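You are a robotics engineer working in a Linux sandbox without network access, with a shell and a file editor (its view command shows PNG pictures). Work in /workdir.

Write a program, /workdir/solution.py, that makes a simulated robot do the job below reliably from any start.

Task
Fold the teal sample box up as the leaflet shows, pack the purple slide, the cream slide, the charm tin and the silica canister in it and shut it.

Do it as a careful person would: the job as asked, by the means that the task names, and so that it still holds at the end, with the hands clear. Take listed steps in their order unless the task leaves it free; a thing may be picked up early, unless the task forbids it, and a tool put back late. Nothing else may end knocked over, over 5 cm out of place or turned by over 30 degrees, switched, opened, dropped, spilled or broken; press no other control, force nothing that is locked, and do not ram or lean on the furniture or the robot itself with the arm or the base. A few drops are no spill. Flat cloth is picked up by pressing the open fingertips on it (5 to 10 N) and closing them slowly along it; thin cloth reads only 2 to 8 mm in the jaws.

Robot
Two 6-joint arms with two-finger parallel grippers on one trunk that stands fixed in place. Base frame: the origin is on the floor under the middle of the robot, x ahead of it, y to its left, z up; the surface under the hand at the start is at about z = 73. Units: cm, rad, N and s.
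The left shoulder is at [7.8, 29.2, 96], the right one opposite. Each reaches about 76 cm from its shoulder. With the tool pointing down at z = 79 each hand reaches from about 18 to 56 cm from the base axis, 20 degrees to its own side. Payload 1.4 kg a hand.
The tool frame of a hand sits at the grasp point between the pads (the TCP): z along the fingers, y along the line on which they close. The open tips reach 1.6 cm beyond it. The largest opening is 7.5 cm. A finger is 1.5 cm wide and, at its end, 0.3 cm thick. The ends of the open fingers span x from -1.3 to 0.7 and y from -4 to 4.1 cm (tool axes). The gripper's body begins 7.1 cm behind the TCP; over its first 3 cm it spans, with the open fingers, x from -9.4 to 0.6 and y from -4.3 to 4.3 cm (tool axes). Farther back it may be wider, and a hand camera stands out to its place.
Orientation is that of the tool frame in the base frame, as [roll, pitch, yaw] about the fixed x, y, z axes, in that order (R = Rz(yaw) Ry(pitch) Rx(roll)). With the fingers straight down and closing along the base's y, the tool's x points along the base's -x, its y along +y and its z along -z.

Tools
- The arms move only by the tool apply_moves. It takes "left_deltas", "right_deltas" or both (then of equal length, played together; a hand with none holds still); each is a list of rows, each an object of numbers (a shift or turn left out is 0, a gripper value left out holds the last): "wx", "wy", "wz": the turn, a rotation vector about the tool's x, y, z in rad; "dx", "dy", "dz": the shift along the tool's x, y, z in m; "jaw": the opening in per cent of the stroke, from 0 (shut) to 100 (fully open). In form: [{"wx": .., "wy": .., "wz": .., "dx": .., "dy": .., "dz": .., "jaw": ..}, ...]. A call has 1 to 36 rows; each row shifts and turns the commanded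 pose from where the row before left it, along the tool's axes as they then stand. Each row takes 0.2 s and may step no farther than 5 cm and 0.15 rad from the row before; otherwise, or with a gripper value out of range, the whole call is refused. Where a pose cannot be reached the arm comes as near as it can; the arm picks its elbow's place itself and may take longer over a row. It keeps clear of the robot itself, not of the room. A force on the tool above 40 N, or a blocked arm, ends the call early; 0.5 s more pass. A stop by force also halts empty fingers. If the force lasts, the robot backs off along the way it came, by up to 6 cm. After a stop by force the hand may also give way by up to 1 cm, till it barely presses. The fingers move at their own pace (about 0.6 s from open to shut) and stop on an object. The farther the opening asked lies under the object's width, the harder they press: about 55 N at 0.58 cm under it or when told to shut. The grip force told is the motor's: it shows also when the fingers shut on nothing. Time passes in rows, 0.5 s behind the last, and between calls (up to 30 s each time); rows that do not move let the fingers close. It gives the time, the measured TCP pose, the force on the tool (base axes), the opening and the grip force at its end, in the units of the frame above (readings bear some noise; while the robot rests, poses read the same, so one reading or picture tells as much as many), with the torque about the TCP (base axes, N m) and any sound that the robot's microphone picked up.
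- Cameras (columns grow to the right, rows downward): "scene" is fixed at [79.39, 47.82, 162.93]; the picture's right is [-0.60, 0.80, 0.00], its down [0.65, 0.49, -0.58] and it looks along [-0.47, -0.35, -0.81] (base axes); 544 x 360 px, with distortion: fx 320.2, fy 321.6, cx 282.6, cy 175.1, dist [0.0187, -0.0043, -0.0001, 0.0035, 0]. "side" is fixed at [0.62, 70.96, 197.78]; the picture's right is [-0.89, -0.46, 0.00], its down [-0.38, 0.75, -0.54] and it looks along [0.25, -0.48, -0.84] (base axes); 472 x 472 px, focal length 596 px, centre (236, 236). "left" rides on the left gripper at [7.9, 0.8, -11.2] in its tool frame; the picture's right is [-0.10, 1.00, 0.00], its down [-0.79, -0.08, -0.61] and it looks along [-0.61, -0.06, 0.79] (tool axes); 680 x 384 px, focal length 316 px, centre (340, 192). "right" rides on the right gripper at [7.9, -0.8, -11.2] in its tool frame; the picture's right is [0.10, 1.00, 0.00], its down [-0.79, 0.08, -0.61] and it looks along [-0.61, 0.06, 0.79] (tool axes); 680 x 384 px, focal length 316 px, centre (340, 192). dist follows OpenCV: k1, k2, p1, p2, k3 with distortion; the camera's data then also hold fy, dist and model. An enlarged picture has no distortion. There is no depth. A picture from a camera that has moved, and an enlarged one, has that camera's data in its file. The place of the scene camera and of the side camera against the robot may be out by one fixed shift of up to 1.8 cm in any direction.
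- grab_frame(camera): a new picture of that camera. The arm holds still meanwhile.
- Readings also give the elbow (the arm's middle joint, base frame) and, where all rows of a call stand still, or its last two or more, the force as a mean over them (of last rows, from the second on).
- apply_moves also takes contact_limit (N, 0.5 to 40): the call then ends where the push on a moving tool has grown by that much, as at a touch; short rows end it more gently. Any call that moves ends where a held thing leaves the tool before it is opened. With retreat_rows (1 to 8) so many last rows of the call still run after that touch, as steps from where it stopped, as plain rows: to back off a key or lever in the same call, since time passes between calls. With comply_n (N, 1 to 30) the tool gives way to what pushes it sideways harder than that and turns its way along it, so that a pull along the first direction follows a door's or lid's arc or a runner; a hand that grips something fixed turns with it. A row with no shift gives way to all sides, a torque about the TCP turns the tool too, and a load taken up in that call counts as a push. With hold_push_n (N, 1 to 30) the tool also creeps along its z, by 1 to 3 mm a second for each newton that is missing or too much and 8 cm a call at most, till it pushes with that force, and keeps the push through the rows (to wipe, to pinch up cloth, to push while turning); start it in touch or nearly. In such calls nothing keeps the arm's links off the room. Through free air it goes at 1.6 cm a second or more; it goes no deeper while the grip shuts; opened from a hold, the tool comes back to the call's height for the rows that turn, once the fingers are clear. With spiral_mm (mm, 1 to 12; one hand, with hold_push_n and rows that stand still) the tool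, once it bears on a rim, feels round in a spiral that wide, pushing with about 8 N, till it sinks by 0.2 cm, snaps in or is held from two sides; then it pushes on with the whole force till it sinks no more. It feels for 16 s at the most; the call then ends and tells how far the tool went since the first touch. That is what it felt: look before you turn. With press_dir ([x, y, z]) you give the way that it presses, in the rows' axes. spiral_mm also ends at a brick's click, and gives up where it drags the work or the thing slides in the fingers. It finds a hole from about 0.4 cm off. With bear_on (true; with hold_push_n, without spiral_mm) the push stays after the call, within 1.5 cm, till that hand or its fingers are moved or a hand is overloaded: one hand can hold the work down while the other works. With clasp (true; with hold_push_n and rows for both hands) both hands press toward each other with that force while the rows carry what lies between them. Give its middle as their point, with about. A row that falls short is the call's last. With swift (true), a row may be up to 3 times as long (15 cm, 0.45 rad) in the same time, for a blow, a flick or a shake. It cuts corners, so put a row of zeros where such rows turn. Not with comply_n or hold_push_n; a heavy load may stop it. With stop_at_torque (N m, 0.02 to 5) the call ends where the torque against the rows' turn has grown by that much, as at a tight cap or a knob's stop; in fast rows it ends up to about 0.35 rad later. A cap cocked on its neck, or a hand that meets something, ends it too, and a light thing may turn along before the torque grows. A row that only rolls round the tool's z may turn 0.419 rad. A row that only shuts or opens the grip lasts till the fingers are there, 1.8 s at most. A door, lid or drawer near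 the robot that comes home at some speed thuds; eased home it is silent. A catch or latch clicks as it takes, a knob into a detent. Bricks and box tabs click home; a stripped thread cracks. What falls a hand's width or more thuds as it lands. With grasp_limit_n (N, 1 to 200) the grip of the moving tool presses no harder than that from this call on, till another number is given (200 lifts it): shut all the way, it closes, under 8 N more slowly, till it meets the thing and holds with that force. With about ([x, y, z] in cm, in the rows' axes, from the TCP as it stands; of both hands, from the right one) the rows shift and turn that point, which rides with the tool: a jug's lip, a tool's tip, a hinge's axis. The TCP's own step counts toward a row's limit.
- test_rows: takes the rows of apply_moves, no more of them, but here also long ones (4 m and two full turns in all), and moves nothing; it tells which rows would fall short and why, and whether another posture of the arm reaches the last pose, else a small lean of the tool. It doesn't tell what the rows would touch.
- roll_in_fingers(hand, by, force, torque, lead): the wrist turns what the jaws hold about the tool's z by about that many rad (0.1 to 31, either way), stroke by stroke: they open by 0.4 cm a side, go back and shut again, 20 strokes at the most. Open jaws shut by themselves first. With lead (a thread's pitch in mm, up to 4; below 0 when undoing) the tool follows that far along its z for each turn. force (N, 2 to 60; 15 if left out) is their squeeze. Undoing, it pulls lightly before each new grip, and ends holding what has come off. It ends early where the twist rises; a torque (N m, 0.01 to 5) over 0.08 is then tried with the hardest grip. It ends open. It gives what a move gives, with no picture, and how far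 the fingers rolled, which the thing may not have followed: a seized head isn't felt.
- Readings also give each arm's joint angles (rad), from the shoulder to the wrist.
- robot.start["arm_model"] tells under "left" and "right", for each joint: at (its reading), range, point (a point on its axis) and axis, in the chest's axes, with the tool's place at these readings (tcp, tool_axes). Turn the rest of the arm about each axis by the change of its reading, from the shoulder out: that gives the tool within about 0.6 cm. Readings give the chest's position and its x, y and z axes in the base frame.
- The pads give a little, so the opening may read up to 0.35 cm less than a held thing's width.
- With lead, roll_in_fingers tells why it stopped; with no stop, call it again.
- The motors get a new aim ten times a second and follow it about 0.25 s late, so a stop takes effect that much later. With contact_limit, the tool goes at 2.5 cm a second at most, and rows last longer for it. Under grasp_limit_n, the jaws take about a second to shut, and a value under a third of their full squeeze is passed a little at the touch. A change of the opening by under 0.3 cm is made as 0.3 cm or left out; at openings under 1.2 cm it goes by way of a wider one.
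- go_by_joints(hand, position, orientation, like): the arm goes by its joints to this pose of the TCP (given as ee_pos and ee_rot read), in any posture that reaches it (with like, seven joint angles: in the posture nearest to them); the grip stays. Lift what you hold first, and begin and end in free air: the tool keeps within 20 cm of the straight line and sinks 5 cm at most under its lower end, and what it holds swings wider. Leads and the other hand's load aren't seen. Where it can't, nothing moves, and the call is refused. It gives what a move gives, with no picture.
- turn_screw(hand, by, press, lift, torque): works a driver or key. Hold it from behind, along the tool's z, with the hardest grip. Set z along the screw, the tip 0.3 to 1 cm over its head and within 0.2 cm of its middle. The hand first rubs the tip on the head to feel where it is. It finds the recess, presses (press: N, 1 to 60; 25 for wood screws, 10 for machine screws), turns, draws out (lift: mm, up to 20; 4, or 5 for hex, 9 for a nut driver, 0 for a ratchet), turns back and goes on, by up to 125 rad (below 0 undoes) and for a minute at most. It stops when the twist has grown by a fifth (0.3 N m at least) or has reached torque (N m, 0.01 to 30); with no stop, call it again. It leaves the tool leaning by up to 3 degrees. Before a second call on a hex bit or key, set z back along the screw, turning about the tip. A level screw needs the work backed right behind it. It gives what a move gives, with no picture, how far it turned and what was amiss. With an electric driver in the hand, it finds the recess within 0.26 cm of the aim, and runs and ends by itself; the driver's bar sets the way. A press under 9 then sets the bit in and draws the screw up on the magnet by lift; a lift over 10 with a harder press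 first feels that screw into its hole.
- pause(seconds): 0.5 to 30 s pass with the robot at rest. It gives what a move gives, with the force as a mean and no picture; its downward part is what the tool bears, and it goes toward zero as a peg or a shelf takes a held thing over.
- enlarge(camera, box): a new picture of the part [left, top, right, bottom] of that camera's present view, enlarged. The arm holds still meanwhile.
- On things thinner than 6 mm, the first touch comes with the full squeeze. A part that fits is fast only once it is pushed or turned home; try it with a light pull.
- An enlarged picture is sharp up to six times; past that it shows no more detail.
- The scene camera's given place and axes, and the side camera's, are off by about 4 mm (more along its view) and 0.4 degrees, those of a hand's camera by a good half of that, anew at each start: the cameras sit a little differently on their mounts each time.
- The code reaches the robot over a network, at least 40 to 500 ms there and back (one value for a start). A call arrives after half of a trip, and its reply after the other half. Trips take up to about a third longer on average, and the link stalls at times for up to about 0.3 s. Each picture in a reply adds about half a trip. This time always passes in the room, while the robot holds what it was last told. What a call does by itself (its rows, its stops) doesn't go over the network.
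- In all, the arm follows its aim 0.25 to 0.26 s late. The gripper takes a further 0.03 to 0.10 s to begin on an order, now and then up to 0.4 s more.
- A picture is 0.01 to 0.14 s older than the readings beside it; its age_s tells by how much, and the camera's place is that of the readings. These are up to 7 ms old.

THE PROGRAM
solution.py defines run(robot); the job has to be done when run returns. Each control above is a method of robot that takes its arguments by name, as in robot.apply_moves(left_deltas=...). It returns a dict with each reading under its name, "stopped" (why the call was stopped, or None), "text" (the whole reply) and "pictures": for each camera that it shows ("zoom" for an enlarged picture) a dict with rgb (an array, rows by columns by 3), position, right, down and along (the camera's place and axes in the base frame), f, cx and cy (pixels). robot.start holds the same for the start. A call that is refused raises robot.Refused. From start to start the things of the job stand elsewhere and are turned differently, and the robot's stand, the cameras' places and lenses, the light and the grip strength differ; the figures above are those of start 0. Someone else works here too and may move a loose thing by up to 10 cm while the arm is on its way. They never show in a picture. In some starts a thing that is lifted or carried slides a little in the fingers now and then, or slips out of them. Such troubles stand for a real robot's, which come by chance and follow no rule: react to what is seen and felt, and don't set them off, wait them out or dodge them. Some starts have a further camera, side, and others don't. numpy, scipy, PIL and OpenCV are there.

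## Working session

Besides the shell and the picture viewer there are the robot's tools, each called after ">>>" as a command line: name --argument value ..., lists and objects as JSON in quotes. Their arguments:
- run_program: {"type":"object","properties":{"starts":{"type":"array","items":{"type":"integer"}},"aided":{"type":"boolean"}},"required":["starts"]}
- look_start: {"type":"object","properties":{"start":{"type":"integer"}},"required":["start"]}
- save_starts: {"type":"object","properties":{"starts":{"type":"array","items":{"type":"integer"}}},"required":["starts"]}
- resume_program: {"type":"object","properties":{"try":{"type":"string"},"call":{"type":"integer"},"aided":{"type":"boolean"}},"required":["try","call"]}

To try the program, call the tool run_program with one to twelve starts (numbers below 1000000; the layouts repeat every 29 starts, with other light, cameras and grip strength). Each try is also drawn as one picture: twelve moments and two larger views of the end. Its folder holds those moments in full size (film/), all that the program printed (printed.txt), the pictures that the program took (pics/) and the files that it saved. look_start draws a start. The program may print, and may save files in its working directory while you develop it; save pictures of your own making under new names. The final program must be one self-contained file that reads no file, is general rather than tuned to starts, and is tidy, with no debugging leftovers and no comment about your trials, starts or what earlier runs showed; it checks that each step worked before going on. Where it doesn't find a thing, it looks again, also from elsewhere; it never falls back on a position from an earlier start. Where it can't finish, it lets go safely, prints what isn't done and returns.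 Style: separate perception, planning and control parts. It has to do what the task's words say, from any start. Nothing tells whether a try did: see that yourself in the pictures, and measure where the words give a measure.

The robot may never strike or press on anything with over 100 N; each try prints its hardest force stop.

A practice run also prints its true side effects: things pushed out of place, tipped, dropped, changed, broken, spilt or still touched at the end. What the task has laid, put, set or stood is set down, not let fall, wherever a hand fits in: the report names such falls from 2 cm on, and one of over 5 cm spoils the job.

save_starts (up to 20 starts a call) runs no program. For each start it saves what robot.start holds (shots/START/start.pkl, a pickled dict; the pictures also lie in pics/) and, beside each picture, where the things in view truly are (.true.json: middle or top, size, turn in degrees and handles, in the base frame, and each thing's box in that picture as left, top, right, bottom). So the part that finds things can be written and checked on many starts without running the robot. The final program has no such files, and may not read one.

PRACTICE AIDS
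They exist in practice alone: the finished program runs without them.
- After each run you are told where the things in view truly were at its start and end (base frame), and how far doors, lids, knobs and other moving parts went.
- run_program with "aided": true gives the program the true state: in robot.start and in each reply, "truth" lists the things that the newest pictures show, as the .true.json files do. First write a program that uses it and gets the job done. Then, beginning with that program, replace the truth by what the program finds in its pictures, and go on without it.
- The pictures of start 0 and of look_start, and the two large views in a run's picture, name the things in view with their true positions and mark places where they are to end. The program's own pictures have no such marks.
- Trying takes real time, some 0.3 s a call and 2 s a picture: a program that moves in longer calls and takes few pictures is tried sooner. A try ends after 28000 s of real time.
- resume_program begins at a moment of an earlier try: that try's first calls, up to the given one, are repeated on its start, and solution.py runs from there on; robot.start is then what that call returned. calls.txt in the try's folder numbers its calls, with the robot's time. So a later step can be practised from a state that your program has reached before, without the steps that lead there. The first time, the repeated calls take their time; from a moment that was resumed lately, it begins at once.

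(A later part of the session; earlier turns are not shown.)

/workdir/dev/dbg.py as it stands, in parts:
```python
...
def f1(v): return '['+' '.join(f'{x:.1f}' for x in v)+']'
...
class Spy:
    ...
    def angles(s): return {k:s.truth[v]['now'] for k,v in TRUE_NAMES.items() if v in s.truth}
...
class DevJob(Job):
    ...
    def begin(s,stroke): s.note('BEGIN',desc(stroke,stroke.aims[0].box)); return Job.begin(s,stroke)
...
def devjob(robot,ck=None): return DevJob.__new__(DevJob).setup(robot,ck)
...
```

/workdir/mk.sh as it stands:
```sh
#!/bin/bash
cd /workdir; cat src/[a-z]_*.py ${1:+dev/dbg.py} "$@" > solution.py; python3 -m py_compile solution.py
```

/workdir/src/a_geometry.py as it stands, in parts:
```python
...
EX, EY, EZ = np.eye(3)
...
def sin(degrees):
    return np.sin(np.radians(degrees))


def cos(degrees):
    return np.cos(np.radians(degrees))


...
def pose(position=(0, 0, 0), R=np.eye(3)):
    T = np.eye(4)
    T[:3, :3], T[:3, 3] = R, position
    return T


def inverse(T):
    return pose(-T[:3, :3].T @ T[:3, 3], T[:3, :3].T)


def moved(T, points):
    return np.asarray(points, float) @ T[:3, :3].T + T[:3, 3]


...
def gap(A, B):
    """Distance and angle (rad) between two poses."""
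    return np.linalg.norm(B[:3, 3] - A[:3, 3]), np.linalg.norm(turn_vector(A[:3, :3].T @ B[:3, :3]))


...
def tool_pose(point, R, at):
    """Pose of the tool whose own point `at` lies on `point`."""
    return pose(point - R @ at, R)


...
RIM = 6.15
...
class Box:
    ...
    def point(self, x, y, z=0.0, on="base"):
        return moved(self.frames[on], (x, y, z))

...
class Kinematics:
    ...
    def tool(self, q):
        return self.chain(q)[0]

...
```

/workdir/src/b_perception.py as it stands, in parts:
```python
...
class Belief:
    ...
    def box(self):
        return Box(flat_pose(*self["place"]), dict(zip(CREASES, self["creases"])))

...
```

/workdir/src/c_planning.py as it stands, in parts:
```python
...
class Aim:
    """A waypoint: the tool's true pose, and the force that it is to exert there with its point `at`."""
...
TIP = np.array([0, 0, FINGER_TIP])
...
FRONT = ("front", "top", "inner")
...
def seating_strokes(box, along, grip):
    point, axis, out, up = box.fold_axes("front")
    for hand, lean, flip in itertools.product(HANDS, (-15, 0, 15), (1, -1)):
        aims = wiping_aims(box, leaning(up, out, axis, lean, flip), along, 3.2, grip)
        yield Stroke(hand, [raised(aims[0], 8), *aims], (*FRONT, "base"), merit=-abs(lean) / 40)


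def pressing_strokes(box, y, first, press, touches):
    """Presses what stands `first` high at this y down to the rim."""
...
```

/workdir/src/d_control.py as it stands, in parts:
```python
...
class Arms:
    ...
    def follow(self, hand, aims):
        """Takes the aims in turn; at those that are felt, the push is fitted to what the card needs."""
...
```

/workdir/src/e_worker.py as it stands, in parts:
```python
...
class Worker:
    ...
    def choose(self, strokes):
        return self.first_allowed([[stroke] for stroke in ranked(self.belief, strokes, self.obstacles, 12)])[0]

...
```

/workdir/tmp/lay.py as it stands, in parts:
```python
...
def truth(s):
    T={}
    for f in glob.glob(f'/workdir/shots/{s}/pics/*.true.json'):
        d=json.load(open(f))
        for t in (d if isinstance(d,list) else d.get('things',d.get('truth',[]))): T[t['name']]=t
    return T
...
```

>>> run_program --starts '[12,4,7,9,14,15]' --aided true

```text
start 12: the program ran to its end; ended at 1674 s after 600 calls; force stops 0; side effects: none; picture: runs/109_start12/film.png
truly, at the start (base frame, cm): teal sample box middle [43.2, -16.0, 73.1], turned -164.0 degrees; purple slide middle [48.9, 25.5, 75.2], turned -54.0 degrees; teal sample box inside top [43.2, -16.1, 73.3], turned -164.0 degrees; cream slide middle [63.0, 19.7, 75.2], turned -8.0 degrees; charm tin middle [52.6, -52.9, 74.1], turned -174.0 degrees; silica canister middle [32.2, -40.3, 74.5], turned -109.0 degrees; teal sample box inner wall middle [38.5, 0.5, 73.1], turned to -0.0 degrees (shut 90.0, open 0.0); teal sample box wall top middle [39.3, -2.6, 73.1], turned to -0.0 degrees (shut 90.0, open 0.0); teal sample box front wall middle [40.2, -5.8, 73.1], turned to -0.0 degrees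 (shut 90.0, open 0.0); teal sample box right back ear middle [32.9, -29.6, 73.1], turned to 0.0 degrees (shut 90.0, open 0.0); teal sample box right side middle [30.1, -19.7, 73.1], turned to 0.0 degrees (shut 90.0, open 0.0); teal sample box right front ear middle [27.3, -9.8, 73.1], turned to -0.0 degrees (shut 90.0, open 0.0); teal sample box right lid wing middle [37.0, -39.7, 73.1], turned to 0.0 degrees (shut 90.0, open 0.0); teal sample box left front ear middle [53.4, -2.4, 73.1], turned to -0.0 degrees (shut 90.0, open 0.0); teal sample box back wall middle [46.1, -26.2, 73.1], turned to -0.0 degrees (shut 90.0, open 0.0); teal sample box lid middle [48.9, -35.9, 73.1], turned to -0.0 degrees (shut 90.0, open 0.0)
truly, at the end (base frame, cm): teal sample box middle [42.8, 7.4, 73.1], turned 177.0 degrees; purple slide middle [45.4, 9.7, 75.5], turned -100.0 degrees; teal sample box inside top [42.8, 7.2, 73.3], turned 177.0 degrees; cream slide middle [44.1, 3.1, 75.5], turned 85.0 degrees; charm tin middle [36.0, 9.6, 74.4], turned 65.0 degrees; silica canister middle [35.1, 4.5, 74.8], turned -7.0 degrees; teal sample box right front ear middle [35.5, 15.0, 76.1], turned to 89.6 degrees (shut 90.0, open 0.0); teal sample box wall top middle [43.2, 14.7, 79.1], turned to 87.5 degrees (shut 90.0, open 0.0); teal sample box front wall middle [43.2, 15.0, 76.1], turned to 89.5 degrees (shut 90.0, open 0.0); teal sample box inner wall middle [43.2, 14.3, 76.2], turned to 91.9 degrees (shut 90.0, open 0.0); teal sample box lid flap middle [43.1, 13.9, 75.9], turned to 85.0 degrees (shut 90.0, open 0.0); teal sample box right side middle [32.2, 7.8, 76.1], turned to 90.2 degrees (shut 90.0, open 0.0); teal sample box right lid wing middle [32.8, 7.3, 76.5], turned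 to 93.5 degrees (shut 90.0, open 0.0); gift tray middle [50.0, 55.0, 74.1], turned -90.0 degrees; teal sample box left front ear middle [50.8, 14.3, 76.1], turned to 89.6 degrees (shut 90.0, open 0.0); teal sample box lid middle [42.8, 6.6, 78.7], turned to 94.6 degrees (shut 90.0, open 0.0)
truly, parts that move: teal sample box inner wall turns from 90 (shut) to 0 (open) degrees: -0 at the start, -0 to 105.3 on the way, 91.9 at the end; teal sample box wall top turns from 90 (shut) to 0 (open) degrees: -0 at the start, -0.1 to 97.6 on the way, 87.5 at the end; teal sample box front wall turns from 90 (shut) to 0 (open) degrees: -0 at the start, -0.2 to 90.6 on the way, 89.5 at the end; teal sample box right back ear turns from 90 (shut) to 0 (open) degrees: 0 at the start, -42.4 to 172 on the way, 89.5 at the end; teal sample box right side turns from 90 (shut) to 0 (open) degrees: 0 at the start, 0 to 150.4 on the way, 90.2 at the end; teal sample box right front ear turns from 90 (shut) to 0 (open) degrees: -0 at the start, -42 to 172 on the way, 89.6 at the end; teal sample box right lid wing turns from 90 (shut) to 0 (open) degrees: 0 at the start, 0 to 172 on the way, 93.5 at the end; teal sample box left front ear turns from 90 (shut) to 0 (open) degrees: -0 at the start, -49 to 172 on the way, 89.6 at the end
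0 c29 [29.0 -65.0 0.0]
1 c81 purp>table crea>table sili>table
2 c208 boxx2 s-=7 s-=91 box s+=16 s+=88x2
3 c298 fe+=94 be+=93 fe-=94 be-=93
4 c379 inner=6 front=42 front=92x3
5 c493 w-=16 w-=95 w+=8 w+=93 flap=12 flap=54 back=32
6 c510 purp>box
7 c526 crea>box
8 c546 char>box
9 c562 sili>box
10 c599 lid=84 lid=82
END [42.8 7.4 177.0] front=90 top=88 inner=92 back=88? lid=95 flap=85 s+=90 s-=91? fe+=90 fe-=90 be+=90? be-=90? w+=94 w-=94? purp[-2.5 -2.4 2.5] crea[-1.5 4.2 2.5] char[6.9 -1.8 1.4] sili[7.5 3.3 1.8]

start 4: the program ran to its end; ended at 975 s after 360 calls; force stops 0; side effects: none; picture: runs/109_start4/film.png
truly, at the start (base frame, cm): teal sample box middle [41.2, 5.8, 73.1], turned -179.0 degrees; purple slide middle [29.1, 44.7, 75.2], turned -108.0 degrees; teal sample box inside top [41.2, 5.6, 73.3], turned -179.0 degrees; cream slide middle [52.5, 45.4, 75.2], turned 34.0 degrees; charm tin middle [26.9, -25.5, 74.1], turned 13.0 degrees; silica canister middle [43.0, -36.8, 74.5], turned 57.0 degrees; teal sample box inner wall middle [41.0, 22.9, 73.1], turned to -0.0 degrees (shut 90.0, open 0.0); teal sample box right front ear middle [27.5, 15.8, 73.1], turned to -0.0 degrees (shut 90.0, open 0.0); teal sample box wall top middle [41.0, 19.7, 73.1], turned to -0.0 degrees (shut 90.0, open 0.0); teal sample box front wall middle [41.1, 16.4, 73.1], turned to -0.0 degrees (shut 90.0, open 0.0); teal sample box right side middle [27.6, 5.6, 73.1], turned to 0.0 degrees (shut 90.0, open 0.0); teal sample box right back ear middle [27.8, -4.7, 73.1], turned to 0.0 degrees (shut 90.0, open 0.0); teal sample box right lid wing middle [29.1, -15.5, 73.1], turned to 0.0 degrees (shut 90.0, open 0.0); teal sample box left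 front ear middle [54.7, 16.2, 73.1], turned to -0.0 degrees (shut 90.0, open 0.0); teal sample box back wall middle [41.4, -4.8, 73.1], turned to -0.0 degrees (shut 90.0, open 0.0); teal sample box lid middle [41.5, -14.9, 73.1], turned to -0.0 degrees (shut 90.0, open 0.0)
truly, at the end (base frame, cm): teal sample box middle [39.1, 6.5, 73.2], turned 180.0 degrees; purple slide middle [29.1, 44.7, 75.2], turned -108.0 degrees; teal sample box inside top [39.1, 6.3, 73.3], turned 180.0 degrees; cream slide middle [52.5, 45.4, 75.2], turned 34.0 degrees; charm tin middle [26.9, -35.9, 74.1], turned 12.0 degrees; silica canister middle [43.0, -36.8, 74.5], turned 57.0 degrees; teal sample box lid flap middle [38.9, -23.9, 73.2], turned to 0.1 degrees (shut 90.0, open 0.0); teal sample box wall top middle [39.2, 13.8, 79.2], turned to 69.5 degrees (shut 90.0, open 0.0); teal sample box right front ear middle [31.4, 13.9, 76.2], turned to 89.6 degrees (shut 90.0, open 0.0); teal sample box front wall middle [39.2, 14.1, 76.1], turned to 89.9 degrees (shut 90.0, open 0.0); teal sample box inner wall middle [39.2, 13.4, 76.4], turned to 109.0 degrees (shut 90.0, open 0.0); teal sample box right lid wing middle [26.6, -14.5, 73.2], turned to 0.2 degrees (shut 90.0, open 0.0); teal sample box lid middle [39.0, -14.2, 73.1], turned to 0.0 degrees (shut 90.0, open 0.0); teal sample box left front ear middle [46.9, 13.8, 76.1], turned to 89.6 degrees (shut 90.0, open 0.0); teal sample box right side middle [28.4, 6.5, 76.1], turned to 88.3 degrees (shut 90.0, open 0.0); teal sample box left lid wing middle [51.4, -14.7, 73.2], turned to 0.2 degrees (shut 90.0, open 0.0)
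truly, parts that move: teal sample box inner wall turns from 90 (shut) to 0 (open) degrees: -0 at the start, -0 to 110.1 on the way, 109 at the end; teal sample box right front ear turns from 90 (shut) to 0 (open) degrees: -0 at the start, -13.6 to 172 on the way, 89.6 at the end; teal sample box wall top turns from 90 (shut) to 0 (open) degrees: -0 at the start, -0.1 to 96.6 on the way, 69.5 at the end; teal sample box front wall turns from 90 (shut) to 0 (open) degrees: -0 at the start, -0.2 to 90.8 on the way, 89.9 at the end; teal sample box right side turns from 90 (shut) to 0 (open) degrees: 0 at the start, 0 to 139.4 on the way, 88.3 at the end; teal sample box right back ear turns from 90 (shut) to 0 (open) degrees: 0 at the start, -13.8 to 172 on the way, 93.2 at the end; teal sample box right lid wing turns from 90 (shut) to 0 (open) degrees: 0 at the start, 0 to 0.3 on the way, 0.2 at the end; teal sample box left front ear turns from 90 (shut) to 0 (open) degrees: -0 at the start, -45.5 to 172 on the way, 89.6 at the end
0 c29 [17.9 -45.8 0.5]
1 c46 char>table
2 c163 box s-=11 s-=91 box s+=14 s+=86x2
3 c266 fe+=95 be+=93 box fe-=96 be-=90
FAIL the front wall 355 the tabs do not click home inner=6 front=43 front=89x4 [39.1 6.5 180.0] front=90 top=70 inner=109 s+=88 s-=90 fe+=90 fe-=90 be+=93 be-=89

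start 7: the program ran to its end; ended at 1755 s after 613 calls; force stops 1, the hardest at 40 N; side effects: none; picture: runs/109_start7/film.png
truly, at the start (base frame, cm): teal sample box middle [51.7, 7.7, 73.1], turned 160.0 degrees; purple slide middle [67.1, 48.0, 75.2], turned -82.0 degrees; teal sample box inside top [51.6, 7.5, 73.3], turned 160.0 degrees; cream slide middle [45.1, 38.8, 75.2], turned 104.0 degrees; charm tin middle [67.9, -30.0, 74.1], turned -22.0 degrees; silica canister middle [55.0, -36.5, 74.5], turned -144.0 degrees; teal sample box lid flap middle [41.5, -20.9, 73.1], turned to -0.0 degrees (shut 90.0, open 0.0); teal sample box right front ear middle [42.3, 21.9, 73.1], turned to -0.0 degrees (shut 90.0, open 0.0); teal sample box lid middle [44.7, -11.9, 73.1], turned to 0.0 degrees (shut 90.0, open 0.0); teal sample box left lid wing middle [56.4, -16.4, 73.1], turned to 0.0 degrees (shut 90.0, open 0.0)
truly, at the end (base frame, cm): teal sample box middle [47.1, 6.4, 73.1], turned 179.0 degrees; purple slide middle [49.9, 8.7, 75.5], turned -92.0 degrees; teal sample box inside top [47.1, 6.2, 73.3], turned 179.0 degrees; cream slide middle [49.5, 2.6, 75.5], turned 88.0 degrees; charm tin middle [39.4, 8.7, 74.4], turned 99.0 degrees; silica canister middle [39.4, 3.3, 74.8], turned 126.0 degrees; teal sample box right front ear middle [39.4, 13.8, 76.1], turned to 89.6 degrees (shut 90.0, open 0.0); teal sample box wall top middle [47.1, 13.7, 79.1], turned to 80.7 degrees (shut 90.0, open 0.0); teal sample box front wall middle [47.1, 14.1, 76.1], turned to 89.6 degrees (shut 90.0, open 0.0); teal sample box inner wall middle [47.1, 13.4, 76.3], turned to 98.5 degrees (shut 90.0, open 0.0); teal sample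 box lid flap middle [47.1, 12.9, 75.9], turned to 85.2 degrees (shut 90.0, open 0.0); teal sample box right side middle [36.4, 6.5, 76.1], turned to 89.7 degrees (shut 90.0, open 0.0); teal sample box right lid wing middle [37.0, 6.0, 76.5], turned to 93.9 degrees (shut 90.0, open 0.0); teal sample box lid middle [47.1, 5.7, 78.7], turned to 94.6 degrees (shut 90.0, open 0.0); teal sample box left front ear middle [54.8, 13.7, 76.1], turned to 89.6 degrees (shut 90.0, open 0.0); teal sample box right back ear middle [39.3, -0.9, 76.1], turned to 89.9 degrees (shut 90.0, open 0.0)
truly, parts that move: teal sample box lid flap turns from 90 (shut) to 0 (open) degrees: -0 at the start, -0 to 107.2 on the way, 85.2 at the end; teal sample box right front ear turns from 90 (shut) to 0 (open) degrees: -0 at the start, -11.6 to 172 on the way, 89.6 at the end; teal sample box lid turns from 90 (shut) to 0 (open) degrees: 0 at the start, -0.7 to 94.6 on the way, 94.6 at the end; teal sample box left lid wing turns from 90 (shut) to 0 (open) degrees: 0 at the start, 0 to 172 on the way, 94.6 at the end; teal sample box right lid wing turns from 90 (shut) to 0 (open) degrees: 0 at the start, 0 to 172 on the way, 93.9 at the end; teal sample box right side turns from 90 (shut) to 0 (open) degrees: 0 at the start, 0 to 138.4 on the way, 89.7 at the end; teal sample box right back ear turns from 90 (shut) to 0 (open) degrees: 0 at the start, -11.7 to 172 on the way, 89.9 at the end; teal sample box back wall turns from 90 (shut) to 0 (open) degrees: -0 at the start, -0.1 to 90.5 on the way, 88 at the end
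0 c29 [32.8 -45.4 1.0]
1 c46 crea>table
2 c189 boxx2 !stopped in row 7 (left hand): the force on the tool passed i s-=11x2 s-=89 box s+=12 s+=86x2
3 c290 fe+=95 be+=93 box fe-=94 be-=94
4 c374 inner=5 front=43 front=89x3
5 c508 !stopped in row 11 (right hand): the arm was blocked (hand on w-=15 w-=95 box w+=10 w+=94 flap=12 flap=55 back=31
6 c524 purp>box
7 c539 crea>box
8 c556 char>box
9 c573 sili>box
10 c612 lid=83 lid=86
END [47.1 6.4 179.0] front=90 top=81 inner=98 back=88? lid=95 flap=85 s+=90 s-=90? fe+=90 fe-=90 be+=90 be-=90? w+=94 w-=95? purp[-2.8 -2.3 2.5] crea[-2.5 3.8 2.5] char[7.7 -2.2 1.4] sili[7.6 3.2 1.8]

start 9: the program ran to its end; ended at 1893 s after 635 calls; force stops 1, the hardest at 40 N; side effects: none; picture: runs/109_start9/film.png
truly, at the start (base frame, cm): teal sample box middle [50.0, 12.4, 73.1], turned 172.0 degrees; purple slide middle [37.5, 38.5, 75.2], turned -16.0 degrees; teal sample box inside top [50.0, 12.3, 73.3], turned 172.0 degrees; cream slide middle [55.8, 45.2, 75.2], turned -7.0 degrees; charm tin middle [53.7, -26.7, 74.1], turned 125.0 degrees; silica canister middle [32.2, -26.6, 74.5], turned 161.0 degrees; teal sample box right lid wing middle [34.8, -6.7, 73.1], turned to 0.0 degrees (shut 90.0, open 0.0); teal sample box right back ear middle [35.1, 4.1, 73.1], turned to 0.0 degrees (shut 90.0, open 0.0); teal sample box right side middle [36.5, 14.3, 73.1], turned to 0.0 degrees (shut 90.0, open 0.0); teal sample box right front ear middle [37.9, 24.5, 73.1], turned to -0.0 degrees (shut 90.0, open 0.0); teal sample box lid middle [47.1, -8.1, 73.1], turned to -0.0 degrees (shut 90.0, open 0.0); teal sample box lid flap middle [45.8, -17.6, 73.1], turned to -0.0 degrees (shut 90.0, open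 0.0); teal sample box back wall middle [48.5, 1.9, 73.1], turned to -0.0 degrees (shut 90.0, open 0.0); teal sample box front wall middle [51.4, 23.0, 73.1], turned to -0.0 degrees (shut 90.0, open 0.0); teal sample box wall top middle [51.9, 26.2, 73.1], turned to -0.0 degrees (shut 90.0, open 0.0); teal sample box inner wall middle [52.3, 29.4, 73.1], turned to -0.0 degrees (shut 90.0, open 0.0)
truly, at the end (base frame, cm): teal sample box middle [43.8, 6.3, 73.1], turned 178.0 degrees; purple slide middle [46.9, 8.3, 75.5], turned -92.0 degrees; teal sample box inside top [43.8, 6.1, 73.3], turned 178.0 degrees; cream slide middle [45.9, 2.9, 75.5], turned -94.0 degrees; charm tin middle [36.5, 8.7, 74.4], turned 3.0 degrees; silica canister middle [36.3, 3.7, 74.8], turned -176.0 degrees; teal sample box right front ear middle [36.4, 13.9, 76.1], turned to 89.6 degrees (shut 90.0, open 0.0); teal sample box wall top middle [44.1, 13.6, 79.1], turned to 83.1 degrees (shut 90.0, open 0.0); teal sample box front wall middle [44.1, 14.0, 76.1], turned to 89.6 degrees (shut 90.0, open 0.0); teal sample box inner wall middle [44.1, 13.2, 76.2], turned to 96.1 degrees (shut 90.0, open 0.0); teal sample box lid flap middle [44.1, 12.8, 75.9], turned to 85.2 degrees (shut 90.0, open 0.0); teal sample box right side middle [33.2, 6.7, 76.1], turned to 89.7 degrees (shut 90.0, open 0.0); teal sample box right lid wing middle [33.8, 6.2, 76.5], turned to 94.8 degrees (shut 90.0, open 0.0); teal sample box left front ear middle [51.8, 13.3, 76.1], turned to 89.6 degrees (shut 90.0, open 0.0); teal sample box lid middle [43.8, 5.6, 78.7], turned to 94.6 degrees (shut 90.0, open 0.0); teal sample box right back ear middle [35.8, -0.7, 76.1], turned to 89.6 degrees (shut 90.0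, open 0.0)
truly, parts that move: teal sample box right lid wing turns from 90 (shut) to 0 (open) degrees: 0 at the start, 0 to 172 on the way, 94.8 at the end; teal sample box right back ear turns from 90 (shut) to 0 (open) degrees: 0 at the start, -32.2 to 172 on the way, 89.6 at the end; teal sample box right side turns from 90 (shut) to 0 (open) degrees: 0 at the start, 0 to 146.4 on the way, 89.7 at the end; teal sample box right front ear turns from 90 (shut) to 0 (open) degrees: -0 at the start, -31.8 to 172 on the way, 89.6 at the end; teal sample box lid turns from 90 (shut) to 0 (open) degrees: -0 at the start, -0.9 to 94.6 on the way, 94.6 at the end; teal sample box lid flap turns from 90 (shut) to 0 (open) degrees: -0 at the start, -0 to 105.4 on the way, 85.2 at the end; teal sample box back wall turns from 90 (shut) to 0 (open) degrees: -0 at the start, -4.2 to 90.5 on the way, 88 at the end; teal sample box front wall turns from 90 (shut) to 0 (open) degrees: -0 at the start, -0.2 to 90.9 on the way, 89.6 at the end
0 c29 [28.0 -50.5 0.0]
1 c84 purp>table char>table sili>table
2 c201 box s-=8 s-=89 box s+=17 s+=88x2
3 c293 fe+=97 be+=94 fe-=95 be-=93
4 c398 inner=7 front=44 front=88x4
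5 c527 !stopped in row 10 (right hand): the arm was blocked (hand on w-=12x2 w-=96 w+=8 w+=94 flap=7 flap=55 back=31
6 c543 purp>box
7 c559 crea>box
8 c577 char>box
9 c593 sili>box
10 c634 lid=85 !stopped in row 19 (left hand): the force on the tool passed  lid=90
END [43.8 6.3 178.0] front=90 top=83 inner=96 back=88? lid=95 flap=85 s+=90 s-=90? fe+=90 fe-=90 be+=90 be-=90? w+=95 w-=91? purp[-3.0 -2.1 2.5] crea[-2.2 3.3 2.5] char[7.4 -2.1 1.4] sili[7.4 2.9 1.8]

start 14: the program ran to its end; ended at 1654 s after 582 calls; force stops 0; side effects: none; picture: runs/109_start14/film.png
truly, at the start (base frame, cm): teal sample box middle [45.1, 4.3, 73.1], turned -144.0 degrees; purple slide middle [49.4, 43.4, 75.2], turned -153.0 degrees; teal sample box inside top [45.2, 4.1, 73.3], turned -144.0 degrees; cream slide middle [61.4, 31.7, 75.2], turned -168.0 degrees; charm tin middle [50.4, -33.5, 74.1], turned -116.0 degrees; silica canister middle [44.0, -31.8, 74.5], turned -48.0 degrees; teal sample box wall top middle [37.0, 15.6, 73.1], turned to -0.0 degrees (shut 90.0, open 0.0); teal sample box inner wall middle [35.1, 18.2, 73.1], turned to -0.0 degrees (shut 90.0, open 0.0); teal sample box front wall middle [38.9, 12.9, 73.1], turned to -0.0 degrees (shut 90.0, open 0.0); teal sample box right front ear middle [28.1, 4.7, 73.1], turned to -0.0 degrees (shut 90.0, open 0.0); teal sample box left front ear middle [50.2, 20.5, 73.1], turned to -0.0 degrees (shut 90.0, open 0.0); teal sample box right back ear middle [40.0, -12.0, 73.1], turned to 0.0 degrees (shut 90.0, open 0.0); teal sample box right side middle [34.0, -3.7, 73.1], turned to 0.0 degrees (shut 90.0, open 0.0); teal sample box left side middle [56.2, 12.2, 73.1], turned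 to 0.0 degrees (shut 90.0, open 0.0); teal sample box right lid wing middle [47.3, -20.1, 73.1], turned to 0.0 degrees (shut 90.0, open 0.0); teal sample box back wall middle [51.3, -4.4, 73.1], turned to -0.0 degrees (shut 90.0, open 0.0)
truly, at the end (base frame, cm): teal sample box middle [43.0, 7.7, 73.1], turned -178.0 degrees; purple slide middle [45.2, 10.0, 75.5], turned -90.0 degrees; teal sample box inside top [43.0, 7.6, 73.3], turned -178.0 degrees; cream slide middle [45.7, 4.1, 75.5], turned 88.0 degrees; charm tin middle [35.6, 9.1, 74.4], turned -130.0 degrees; silica canister middle [36.2, 4.6, 74.8], turned -109.0 degrees; teal sample box right front ear middle [35.1, 14.8, 76.1], turned to 89.6 degrees (shut 90.0, open 0.0); teal sample box wall top middle [42.8, 15.1, 79.1], turned to 86.0 degrees (shut 90.0, open 0.0); teal sample box front wall middle [42.8, 15.4, 76.1], turned to 89.5 degrees (shut 90.0, open 0.0); teal sample box inner wall middle [42.8, 14.7, 76.2], turned to 93.3 degrees (shut 90.0, open 0.0); teal sample box lid flap middle [42.8, 14.2, 75.9], turned to 85.2 degrees (shut 90.0, open 0.0); teal sample box right side middle [32.4, 7.4, 76.1], turned to 89.9 degrees (shut 90.0, open 0.0); teal sample box right lid wing middle [32.9, 6.9, 76.5], turned to 91.7 degrees (shut 90.0, open 0.0); teal sample box left front ear middle [50.5, 15.3, 76.1], turned to 89.6 degrees (shut 90.0, open 0.0); teal sample box lid middle [43.1, 7.0, 78.7], turned to 94.6 degrees (shut 90.0, open 0.0); teal sample box right back ear middle [35.6, 0.1, 76.1], turned to 89.5 degrees (shut 90.0, open 0.0)
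truly, parts that move: teal sample box wall top turns from 90 (shut) to 0 (open) degrees: -0 at the start, -0.1 to 97.1 on the way, 86 at the end; teal sample box inner wall turns from 90 (shut) to 0 (open) degrees: -0 at the start, -0 to 108.4 on the way, 93.3 at the end; teal sample box front wall turns from 90 (shut) to 0 (open) degrees: -0 at the start, -0.2 to 90.7 on the way, 89.5 at the end; teal sample box right front ear turns from 90 (shut) to 0 (open) degrees: -0 at the start, -26.9 to 172 on the way, 89.6 at the end; teal sample box left front ear turns from 90 (shut) to 0 (open) degrees: -0 at the start, -36.6 to 172 on the way, 89.6 at the end; teal sample box right back ear turns from 90 (shut) to 0 (open) degrees: 0 at the start, -27.3 to 172 on the way, 89.5 at the end; teal sample box right side turns from 90 (shut) to 0 (open) degrees: 0 at the start, 0 to 144.7 on the way, 89.9 at the end; teal sample box left side turns from 90 (shut) to 0 (open) degrees: 0 at the start, 0 to 150.6 on the way, 89.9 at the end
0 c29 [27.1 -51.5 -1.0]
1 c63 purp>table crea>table
2 c194 boxx2 s-=15 s-=89 box s+=14 s+=88x2
3 c284 fe+=96 be+=94 fe-=95 be-=94
4 c362 inner=7 front=44 front=88x2
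5 c474 w-=10 w-=95 w+=11 w+=94 flap=10 flap=54 back=31
6 c490 purp>box
7 c505 crea>box
8 c522 char>box
9 c539 sili>box
10 c581 lid=84 lid=91
END [43.0 7.7 -178.0] front=90 top=86 inner=93 back=88? lid=95 flap=85 s+=90 s-=90? fe+=90 fe-=90 be+=90 be-=90? w+=92 w-=95? purp[-2.3 -2.2 2.5] crea[-2.6 3.7 2.5] char[7.3 -1.7 1.4] sili[6.9 2.9 1.8]

start 15: the program ran to its end; ended at 1606 s after 579 calls; force stops 0; side effects: purple slide was let fall 3 cm into its place; picture: runs/109_start15/film.png
truly, at the start (base frame, cm): teal sample box middle [42.6, -6.1, 73.1], turned 143.0 degrees; purple slide middle [40.1, 35.6, 75.2], turned 128.0 degrees; teal sample box inside top [42.5, -6.2, 73.3], turned 143.0 degrees; cream slide middle [58.3, 33.3, 75.2], turned -10.0 degrees; charm tin middle [48.9, -48.5, 74.1], turned -167.0 degrees; silica canister middle [50.2, -36.3, 74.5], turned -135.0 degrees; teal sample box lid middle [30.1, -22.6, 73.1], turned to -0.0 degrees (shut 90.0, open 0.0); teal sample box left lid wing middle [39.8, -30.4, 73.1], turned to 0.0 degrees (shut 90.0, open 0.0); teal sample box back wall middle [36.2, -14.5, 73.1], turned to -0.0 degrees (shut 90.0, open 0.0); teal sample box left back ear middle [47.2, -22.4, 73.1], turned to 0.0 degrees (shut 90.0, open 0.0); teal sample box lid flap middle [24.3, -30.3, 73.1], turned to 0.0 degrees (shut 90.0, open 0.0); teal sample box right lid wing middle [19.9, -15.4, 73.1], turned to 0.0 degrees (shut 90.0, open 0.0); teal sample box left side middle [53.4, -14.3, 73.1], turned to 0.0 degrees (shut 90.0, open 0.0); teal sample box right back ear middle [25.5, -6.1, 73.1], turned to 0.0 degrees (shut 90.0, open 0.0); teal sample box right side middle [31.7, 2.2, 73.1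], turned to 0.0 degrees (shut 90.0, open 0.0); teal sample box right front ear middle [37.9, 10.3, 73.1], turned to -0.0 degrees (shut 90.0, open 0.0)
truly, at the end (base frame, cm): teal sample box middle [43.9, 6.5, 73.1], turned 175.0 degrees; purple slide middle [44.6, 8.9, 75.5], turned 83.0 degrees; teal sample box inside top [43.9, 6.4, 73.3], turned 175.0 degrees; cream slide middle [46.0, 2.7, 75.5], turned -96.0 degrees; teal sample box right front ear middle [36.9, 14.5, 76.1], turned to 89.6 degrees (shut 90.0, open 0.0); teal sample box wall top middle [44.5, 13.8, 79.1], turned to 88.9 degrees (shut 90.0, open 0.0); teal sample box front wall middle [44.6, 14.2, 76.1], turned to 89.5 degrees (shut 90.0, open 0.0); teal sample box inner wall middle [44.5, 13.5, 76.2], turned to 90.4 degrees (shut 90.0, open 0.0); teal sample box lid flap middle [44.5, 13.0, 75.9], turned to 85.2 degrees (shut 90.0, open 0.0); teal sample box right side middle [33.3, 7.4, 76.1], turned to 90.2 degrees (shut 90.0, open 0.0); teal sample box right lid wing middle [33.8, 6.9, 76.5], turned to 91.4 degrees (shut 90.0, open 0.0); teal sample box lid middle [43.9, 5.8, 78.7], turned to 94.6 degrees (shut 90.0, open 0.0); teal sample box left front ear middle [52.2, 13.2, 76.1], turned to 89.6 degrees (shut 90.0, open 0.0); gift tray middle [45.0, 65.0, 74.1], turned -90.0 degrees; teal sample box left lid wing middle [53.9, 5.2, 76.5], turned to 93.8 degrees (shut 90.0, open 0.0); folded teal t-shirt middle [51.3, 64.9, 74.4], turned -91.0 degrees
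truly, parts that move: teal sample box lid turns from 90 (shut) to 0 (open) degrees: -0 at the start, -0.7 to 94.6 on the way, 94.6 at the end; teal sample box left lid wing turns from 90 (shut) to 0 (open) degrees: 0 at the start, -0.9 to 172 on the way, 93.8 at the end; teal sample box back wall turns from 90 (shut) to 0 (open) degrees: -0 at the start, -0.1 to 90.5 on the way, 88 at the end; teal sample box left back ear turns from 90 (shut) to 0 (open) degrees: 0 at the start, -44.8 to 172 on the way, 89.5 at the end; teal sample box lid flap turns from 90 (shut) to 0 (open) degrees: 0 at the start, 0 to 103.6 on the way, 85.2 at the end; teal sample box right lid wing turns from 90 (shut) to 0 (open) degrees: 0 at the start, 0 to 169.4 on the way, 91.4 at the end; teal sample box left side turns from 90 (shut) to 0 (open) degrees: 0 at the start, 0 to 152.8 on the way, 90.7 at the end; teal sample box right back ear turns from 90 (shut) to 0 (open) degrees: 0 at the start, -38.4 to 172 on the way, 89.5 at the end
0 c29 [24.5 -55.4 1.5]
1 c65 purp>table crea>table
2 c172 boxx2 s-=9 s-=90 box s+=15 s+=90
3 c267 fe+=94 be+=94 fe-=94 be-=93
4 c331 inner=6 front=43 front=90
5 c472 !stopped in row 11 (right hand): the arm was blocked (hand on w-=11x3 w-=95 w+=9 w+=91 flap=10 flap=53 back=31
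6 c488 purp>box
7 c505 crea>box
8 c523 char>box
9 c541 sili>box
10 c578 lid=87 lid=82
END [43.9 6.5 175.0] front=90 top=89 inner=90 back=88? lid=95 flap=85 s+=90 s-=91? fe+=90 fe-=90 be+=90? be-=90? w+=91 w-=94? purp[-0.5 -2.5 2.5] crea[-2.4 3.6 2.5] char[8.1 0.8 1.4] sili[6.3 4.4 1.8]
```

```bash
cd /workdir && cat > tmp/seat.sh <<'EOF'
for r in "$@"; do echo "== $r"; awk '/TRY the tabs/{f=1} /STEP the lid/{f=0} f' runs/$r/log.txt | awk '/^[0-9]+ apply/{l=$0; getline n; print l " ||" n; next} /BEGIN|TRY/{print}' | sed -E "s/apply_moves \[[^]]*\]//; s/s\+=.*\|\|/|/; s/None//; s/\?//g; s/front=//; s/top=//; s/inner=//; s/stopped in.*left the tool.*\] \[/LEFT [/; s/\[\] //; s/  +/ /g; s/\| r gap.*//; s/## //" | grep -E "BEGIN left|TRY|w[01]\.|heard|w2\.[78]" | cut -c1-130; done
EOF
bash tmp/seat.sh 109_start4 109_start9 109_start7
```

```text
== 109_start4
300 TRY the tabs do not click home ('front',) 1
306 BEGIN left m=-0.13 p=[0.4 -15.7 9.0] z=[-0.00 0.67 -0.74] x=[1.00 0.00 -0.00]
307 [39.0 6.7 180.0] 43 4 14 | l gap 0.4 1d F[0.2 0.2 1.6] w0.0 
314 [39.0 6.7 180.0] t2 89 79 90 back=2 | l gap 0.6 1d F[1.1 -0.5 0.7] w1.97 
315 LEFT [39.0 6.7 180.0] t1 90 70 107 back=1 | l gap 2.1 1d F[-0.4 -0.6 -0.4] w1.25 
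316 [39.0 6.7 180.0] t1 90 70 107 back=1 | l gap 0.0 0d F[0.0 -0.1 -0.7] w1.25 
317 [39.0 6.7 180.0] t1 90 70 107 back=1 | l gap 0.4 1d F[-0.8 0.7 0.0] w1.25 
318 [39.0 6.6 180.0] t6 90 70 107 back=6 | l gap 0.9 0d F[0.1 -1.5 -3.0] w1.31 
319 [39.0 6.7 180.0] 90 70 108 | l gap 0.3 0d F[-1.8 0.5 0.8] w1.15 
320 [39.0 6.7 180.0] 90 70 108 | l gap 0.4 1d F[0.8 0.0 -1.2] w2.85 
327 TRY the tabs do not click home ('front',) 2
328 BEGIN left m=-0.38 p=[0.4 -7.3 4.3] z=[-0.26 -0.00 -0.97] x=[0.97 0.00 -0.26]
332 [39.0 6.7 180.0] 90 70 108 | l gap 4.0 6d F[-2.4 1.8 13.3] w1.09 
333 [39.0 6.7 180.0] 90 70 108 | l gap 2.0 2d F[-4.0 1.9 11.4] w1.07 
334 [39.0 6.7 180.0] 90 70 108 | l gap 0.4 1d F[1.5 -1.9 -0.2] w2.77 
337 TRY the tabs do not click home ('front',) 3
338 BEGIN left m=0.00 p=[3.0 -7.3 4.4] z=[0.00 0.00 -1.00] x=[1.00 0.00 0.00]
342 [39.1 6.6 180.0] 90 69 109 | l gap 0.9 1d F[-1.9 1.2 4.6] w1.06 
343 [39.1 6.6 180.0] 90 70 109 | l gap 0.4 0d F[-1.4 1.0 -0.8] w2.75 
346 TRY the tabs do not click home ('front',) 4
347 BEGIN left m=-1.15 p=[-3.0 -7.3 4.4] z=[0.00 0.00 -1.00] x=[1.00 0.00 0.00]
351 [39.1 6.5 180.0] 90 70 110 | l gap 2.7 0d F[-2.2 1.2 10.7] w0.88 
352 [39.1 6.5 180.0] 90 70 109 | l gap 0.5 1d F[4.1 -2.4 -1.3] w2.78 
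== 109_start9
327 TRY the tabs do not click home ('front',) 1
333 BEGIN left m=-0.14 p=[0.4 -15.6 9.1] z=[-0.00 0.67 -0.74] x=[1.00 -0.00 -0.00]
334 [44.1 7.5 179.0] 44 11 8 | l gap 0.1 1d F[1.1 0.3 0.6] w0.0 
341 [44.1 7.5 179.0] t1 89 75 96 back=1 | l gap 0.4 1d F[1.1 -0.5 0.8] w1.76 
342 [44.1 7.4 179.0] t5 90 71 104 back=5 | l gap 1.2 1d F[0.0 -0.4 -2.4] w1.43 
343 [44.1 7.5 179.0] 90 70 105 | l gap 0.5 1d F[-0.9 -0.1 1.9] w1.38 
344 [44.1 7.5 179.0] 52 52 62 | l gap 0.7 1d F[-0.1 0.5 -1.8] w2.77 
350 TRY the tabs do not click home ('front',) 2
355 BEGIN left m=-0.14 p=[1.5 -9.7 7.6] z=[0.00 0.77 -0.64] x=[1.00 -0.00 0.00]
358 [44.1 7.5 179.0] 90 63 72 | l gap 0.4 1d F[1.3 2.4 2.3] w1.96 
359 LEFT [44.1 7.5 179.0] t2 89 80 82 back=-4 lid=1 | l gap 5.8 25d F[-0.5 -1.9 1.7] w1.51 
360 [44.1 7.5 179.0] 88 77 82 lid=1 | l gap 0.1 0d F[1.3 -0.9 1.9] w1.57 
361 [44.1 7.5 179.0] 88 78 82 lid=1 | l gap 2.5 4d F[-1.0 -0.4 11.6] w1.54 
363 [44.1 7.5 179.0] 90 70 110 lid=1 | l gap 0.3 0d F[1.3 -0.2 0.4] w0.85 
364 [44.1 7.5 179.0] 90 70 109 lid=1 | l gap 0.7 1d F[4.0 -2.4 -1.9] w1.26 
365 [44.1 7.5 179.0] 90 69 110 | l gap 1.0 0d F[-3.0 0.5 5.2] w1.02 
366 [44.1 7.5 179.0] 90 69 109 | l gap 0.7 0d F[0.9 -0.4 -1.1] w2.82 
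373 TRY the tabs do not click home ('front',) 3
374 BEGIN left m=-0.38 p=[0.4 -7.3 4.3] z=[-0.26 0.00 -0.97] x=[0.97 0.00 -0.26]
378 [44.1 7.1 179.0] 90 70 110 | l gap 5.0 7d F[1.4 -0.3 15.9] w0.89 
379 [44.1 7.1 179.0] 90 70 110 | l gap 2.7 2d F[-4.7 1.1 13.6] w0.89 
380 [44.1 7.2 179.0] 90 70 109 | l gap 0.7 1d F[0.8 -0.4 0.0] w2.77 
383 TRY the tabs do not click home ('front',) 4
384 BEGIN left m=0.00 p=[3.0 -7.3 4.4] z=[0.00 0.00 -1.00] x=[1.00 -0.00 0.00]
388 ['heard: click, click'] [44.2 6.8 179.0] 90 83 97 | l gap 2.8 3d F[-2.8 1.1 9.6] w0.92 
389 [44.2 6.8 179.0] 90 83 97 | l gap 1.0 1d F[-1.5 1.3 4.9] w0.92 
390 [44.2 6.8 179.0] 90 83 97 | l gap 0.7 0d F[1.2 -0.6 -2.0] w2.81 
394 BEGIN left m=0.00 p=[0.0 -7.0 7.8] z=[0.00 0.00 -1.00] x=[-0.00 -1.00 0.00]
395 [44.2 6.8 179.0] 90 83 97 | l gap 0.1 1d F[0.4 -0.0 1.1] w1.99 
397 [44.2 6.8 179.0] 90 83 96 | l gap 0.6 0d F[1.6 -1.1 -0.4] w1.99 
398 [44.2 6.8 179.0] 90 83 96 | l gap 0.6 0d F[0.8 -0.5 -1.1] w1.99 
== 109_start7
322 TRY the tabs do not click home ('front',) 1
328 BEGIN left m=-0.14 p=[0.4 -15.9 8.9] z=[-0.00 0.67 -0.74] x=[1.00 0.00 -0.00]
329 [43.0 6.0 180.0] 43 12 6 | l gap 0.3 0d F[0.8 0.5 0.9] w0.0 
336 [43.0 6.0 180.0] t1 89 76 94 back=1 | l gap 0.7 2d F[1.9 -1.1 0.6] w1.85 
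337 LEFT [43.0 6.0 180.0] 90 70 109 | l gap 2.4 1d F[0.7 -0.3 -0.6] w1.32 
338 [43.0 6.0 180.0] 90 70 109 | l gap 0.0 0d F[0.5 0.6 -0.2] w1.32 
339 [43.0 6.0 180.0] 90 70 109 | l gap 0.1 0d F[1.9 -0.6 -0.7] w1.32 
340 [43.0 6.0 180.0] 90 70 109 | l gap 0.5 1d F[-1.0 0.4 -0.9] w1.32 
341 [43.0 6.0 180.0] 90 69 109 | l gap 1.8 1d F[-2.5 1.0 8.6] w1.01 
342 [43.0 6.0 180.0] 90 70 109 | l gap 0.5 1d F[0.4 -0.1 -1.5] w2.8 
349 TRY the tabs do not click home ('front',) 2
350 BEGIN left m=-0.38 p=[0.4 -7.3 4.3] z=[-0.26 0.00 -0.97] x=[0.97 0.00 -0.26]
354 [43.0 6.0 180.0] 90 72 108 | l gap 4.7 7d F[-5.0 1.9 15.3] w0.9 
355 [43.0 6.0 180.0] 90 72 108 | l gap 2.7 2d F[-1.1 -0.1 12.6] w0.9 
356 [43.0 6.0 180.0] 90 74 105 | l gap 0.6 1d F[0.0 0.0 -2.0] w2.8 
359 TRY the tabs do not click home ('front',) 3
360 BEGIN left m=0.00 p=[3.0 -7.3 4.4] z=[0.00 0.00 -1.00] x=[1.00 -0.00 0.00]
364 ['heard: click, click'] [43.0 5.9 180.0] 90 80 100 | l gap 3.9 2d F[0.7 -1.0 17.4] w0.87 
365 [43.0 5.9 180.0] 90 80 100 | l gap 2.4 1d F[-2.4 0.2 11.5] w0.87 
366 [43.0 5.9 180.0] 90 80 99 | l gap 0.4 1d F[-0.1 -1.3 -0.7] w2.77 
370 BEGIN left m=0.00 p=[0.0 -7.0 7.8] z=[0.00 0.00 -1.00] x=[-0.00 -1.00 0.00]
371 [43.0 5.9 180.0] 90 80 99 | l gap 0.3 1d F[-0.3 0.4 0.5] w1.99 
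373 [43.0 5.9 180.0] 90 81 98 | l gap 0.6 1d F[0.8 -1.3 -0.3] w1.99 
374 [43.0 5.9 180.0] 90 81 98 | l gap 0.6 1d F[-1.1 2.2 -2.2] w1.99 
```

```bash
cd /workdir && ls runs/109_start4/ck_c3* && cat >> dev/dbg.py <<'EOF'
def tab(j,h,tag=''):
    t=j.spy.angles(); a=np.cumsum([t[n] for n in FRONT]); L=np.array([5.925,.65,5.875]); M=inverse(j.box.place)@j.arms.tool(h); r=j.arms.reading
    print(tag,f"{t['front']} {t['top']} {t['inner']} in {-L@np.cos(np.radians(a)):.2f} h {.125+L@np.sin(np.radians(a)):.2f} t{j.spy.truth['box']['tilt']} tip{f1(moved(M,TIP))} w{j.arms.openings[h]} G{r[h+'_grasp_force']:.0f} F{r.get(h+'_mean force',r[h+'_ft_force'])[2]:.0f} c{j.arms.clicks}",'STOP' if r['stopped'] else '')
EOF
cat > dev/t2.py <<'EOF'
def run(robot):
    j=devjob(robot,'/workdir/runs/109_start4/ck_c327_3.pkl'); j.arms.clicks=0
    st=j.choose(s for s in seating_strokes(j.box,0,7) if s.merit==0); aims=j.begin(st); h=st.hand; R=aims[1].pose[:3,:3]; box=j.box
    def do(tag,height,opening,press=0,**more):
        j.arms.follow(h,[Aim(tool_pose(box.point(0,-7.3,height),R,TIP),opening,box,-press*EZ,TIP,**more)]); tab(j,h,tag)
    do('in',1.2,3,wait=2)
    for w in (1.6,1.3,1.0,0.7,0.4,0): do(f'close {w}',1.2,w,wait=5)
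    for g in (25,16,12,8,4): do(f'grip {g}',1.2,0,wait=6,grip=g)
    do('open',1.2,2,wait=4); do('up',9,2,wait=1)
    st=j.choose(pressing_strokes(j.box,-7.0,RIM+.3,22,(*FRONT,'base'))); aims=j.begin(st); h=st.hand
    j.arms.follow(h,aims[:3]); tab(j,h,'p7'); j.arms.follow(h,aims[3:4]); tab(j,h,'p22'); j.arms.follow(h,aims[4:]); tab(j,h,'off')
EOF
./mk.sh dev/t2.py
```

```text
runs/109_start4/ck_c300_3.pkl
runs/109_start4/ck_c327_3.pkl
runs/109_start4/ck_c337_3.pkl
runs/109_start4/ck_c346_3.pkl
```

>>> resume_program --try "109_start4" --call 327 --aided true

```text
start 4: the program ran to its end; ended at 939 s after 23 calls; force stops 0; side effects: none; picture: runs/110_start4/film.png
truly, at the start (base frame, cm): teal sample box middle [41.2, 5.8, 73.1], turned -179.0 degrees; purple slide middle [29.1, 44.7, 75.2], turned -108.0 degrees; teal sample box inside top [41.2, 5.6, 73.3], turned -179.0 degrees; cream slide middle [52.5, 45.4, 75.2], turned 34.0 degrees; charm tin middle [26.9, -25.5, 74.1], turned 13.0 degrees; silica canister middle [43.0, -36.8, 74.5], turned 57.0 degrees; teal sample box inner wall middle [41.0, 22.9, 73.1], turned to -0.0 degrees (shut 90.0, open 0.0); teal sample box right front ear middle [27.5, 15.8, 73.1], turned to -0.0 degrees (shut 90.0, open 0.0); teal sample box wall top middle [41.0, 19.7, 73.1], turned to -0.0 degrees (shut 90.0, open 0.0); teal sample box front wall middle [41.1, 16.4, 73.1], turned to -0.0 degrees (shut 90.0, open 0.0); teal sample box right side middle [27.6, 5.6, 73.1], turned to 0.0 degrees (shut 90.0, open 0.0); teal sample box right back ear middle [27.8, -4.7, 73.1], turned to 0.0 degrees (shut 90.0, open 0.0); teal sample box right lid wing middle [29.1, -15.5, 73.1], turned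 to 0.0 degrees (shut 90.0, open 0.0); teal sample box left front ear middle [54.7, 16.2, 73.1], turned to -0.0 degrees (shut 90.0, open 0.0); teal sample box back wall middle [41.4, -4.8, 73.1], turned to -0.0 degrees (shut 90.0, open 0.0); teal sample box lid middle [41.5, -14.9, 73.1], turned to -0.0 degrees (shut 90.0, open 0.0)
truly, at the end (base frame, cm): teal sample box middle [39.0, 6.5, 73.1], turned 180.0 degrees; purple slide middle [29.1, 44.7, 75.2], turned -108.0 degrees; teal sample box inside top [39.0, 6.3, 73.3], turned 180.0 degrees; cream slide middle [52.5, 45.4, 75.2], turned 34.0 degrees; charm tin middle [26.9, -35.9, 74.1], turned 12.0 degrees; silica canister middle [43.0, -36.8, 74.5], turned 57.0 degrees; teal sample box wall top middle [39.1, 13.9, 79.2], turned to 69.7 degrees (shut 90.0, open 0.0); teal sample box inner wall middle [39.1, 13.5, 76.4], turned to 108.8 degrees (shut 90.0, open 0.0); teal sample box front wall middle [39.1, 14.2, 76.1], turned to 89.8 degrees (shut 90.0, open 0.0); teal sample box right front ear middle [31.4, 13.9, 76.1], turned to 89.6 degrees (shut 90.0, open 0.0); teal sample box left front ear middle [46.8, 13.8, 76.1], turned to 89.6 degrees (shut 90.0, open 0.0); teal sample box right side middle [28.4, 6.6, 76.1], turned to 89.8 degrees (shut 90.0, open 0.0); teal sample box left side middle [49.7, 6.4, 76.1], turned to 90.1 degrees (shut 90.0, open 0.0); teal sample box right back ear middle [31.3, -0.6, 76.1], turned to 93.3 degrees (shut 90.0, open 0.0); teal sample box left back ear middle [46.7, -0.9, 76.1], turned to 89.6 degrees (shut 90.0, open 0.0); teal sample box back wall middle [39.0, -4.1, 73.2], turned to 0.0 degrees (shut 90.0, open 0.0)
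truly, parts that move: teal sample box inner wall turns from 90 (shut) to 0 (open) degrees: -0 at the start, -0 to 110.2 on the way, 108.8 at the end; teal sample box right front ear turns from 90 (shut) to 0 (open) degrees: -0 at the start, -13.6 to 172 on the way, 89.6 at the end; teal sample box wall top turns from 90 (shut) to 0 (open) degrees: -0 at the start, -0.1 to 96.6 on the way, 69.7 at the end; teal sample box front wall turns from 90 (shut) to 0 (open) degrees: -0 at the start, -0.2 to 90.8 on the way, 89.8 at the end; teal sample box right side turns from 90 (shut) to 0 (open) degrees: 0 at the start, 0 to 139.4 on the way, 89.8 at the end; teal sample box right back ear turns from 90 (shut) to 0 (open) degrees: 0 at the start, -13.8 to 172 on the way, 93.3 at the end; teal sample box right lid wing turns from 90 (shut) to 0 (open) degrees: 0 at the start, 0 to 0.3 on the way, 0.2 at the end; teal sample box left front ear turns from 90 (shut) to 0 (open) degrees: -0 at the start, -45.5 to 172 on the way, 89.6 at the end
in 89.7 69.7 107.4 in 0.91 h 0.41 t0 tip[0.0 -7.2 1.3] w3.17 G0 F0 c0 
close 1.6 89.7 69.7 107.4 in 0.91 h 0.41 t0 tip[0.0 -7.2 1.2] w1.57 G0 F0 c0 
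close 1.3 89.7 69.7 107.3 in 0.92 h 0.41 t0 tip[0.1 -7.3 1.1] w1.26 G0 F0 c0 
close 1.0 89.9 69.5 108.8 in 0.78 h 0.41 t0 tip[0.1 -7.2 1.2] w1.06 G7 F0 c0 
close 0.7 90.0 70.0 110.1 in 0.60 h 0.40 t0 tip[0.1 -7.2 1.2] w0.88 G19 F1 c0 
close 0.4 90.0 69.9 110.2 in 0.60 h 0.40 t0 tip[0.1 -7.2 1.2] w0.86 G36 F0 c0 
close 0 90.0 70.0 110.2 in 0.59 h 0.40 t0 tip[0.1 -7.2 1.2] w0.86 G37 F1 c0 
grip 25 90.0 70.0 110.2 in 0.59 h 0.40 t0 tip[0.1 -7.2 1.2] w0.86 G36 F1 c0 
grip 16 90.0 70.0 110.1 in 0.60 h 0.40 t0 tip[0.1 -7.2 1.2] w0.86 G36 F0 c0 
grip 12 90.0 70.0 110.1 in 0.60 h 0.40 t0 tip[0.1 -7.2 1.2] w0.86 G36 F0 c0 
grip 8 90.0 70.0 110.1 in 0.60 h 0.40 t0 tip[0.1 -7.2 1.2] w0.86 G36 F1 c0 
grip 4 90.0 70.0 110.1 in 0.60 h 0.40 t0 tip[0.1 -7.2 1.2] w0.86 G37 F1 c0 
open 89.9 69.5 109.2 in 0.74 h 0.41 t0 tip[0.1 -7.2 1.1] w1.95 G0 F0 c0 
up 89.9 69.5 109.2 in 0.74 h 0.41 t0 tip[0.1 -7.3 8.5] w1.95 G0 F-0 c0 
p7 89.9 69.5 109.1 in 0.75 h 0.41 t0 tip[0.4 -6.9 6.2] w1.95 G0 F9 c0 
p22 89.8 69.8 108.7 in 0.76 h 0.40 t0 tip[0.5 -7.0 6.0] w1.95 G0 F24 c0 
off 89.8 69.7 108.8 in 0.76 h 0.41 t0 tip[0.1 -7.0 11.0] w1.95 G0 F-1 c0
```

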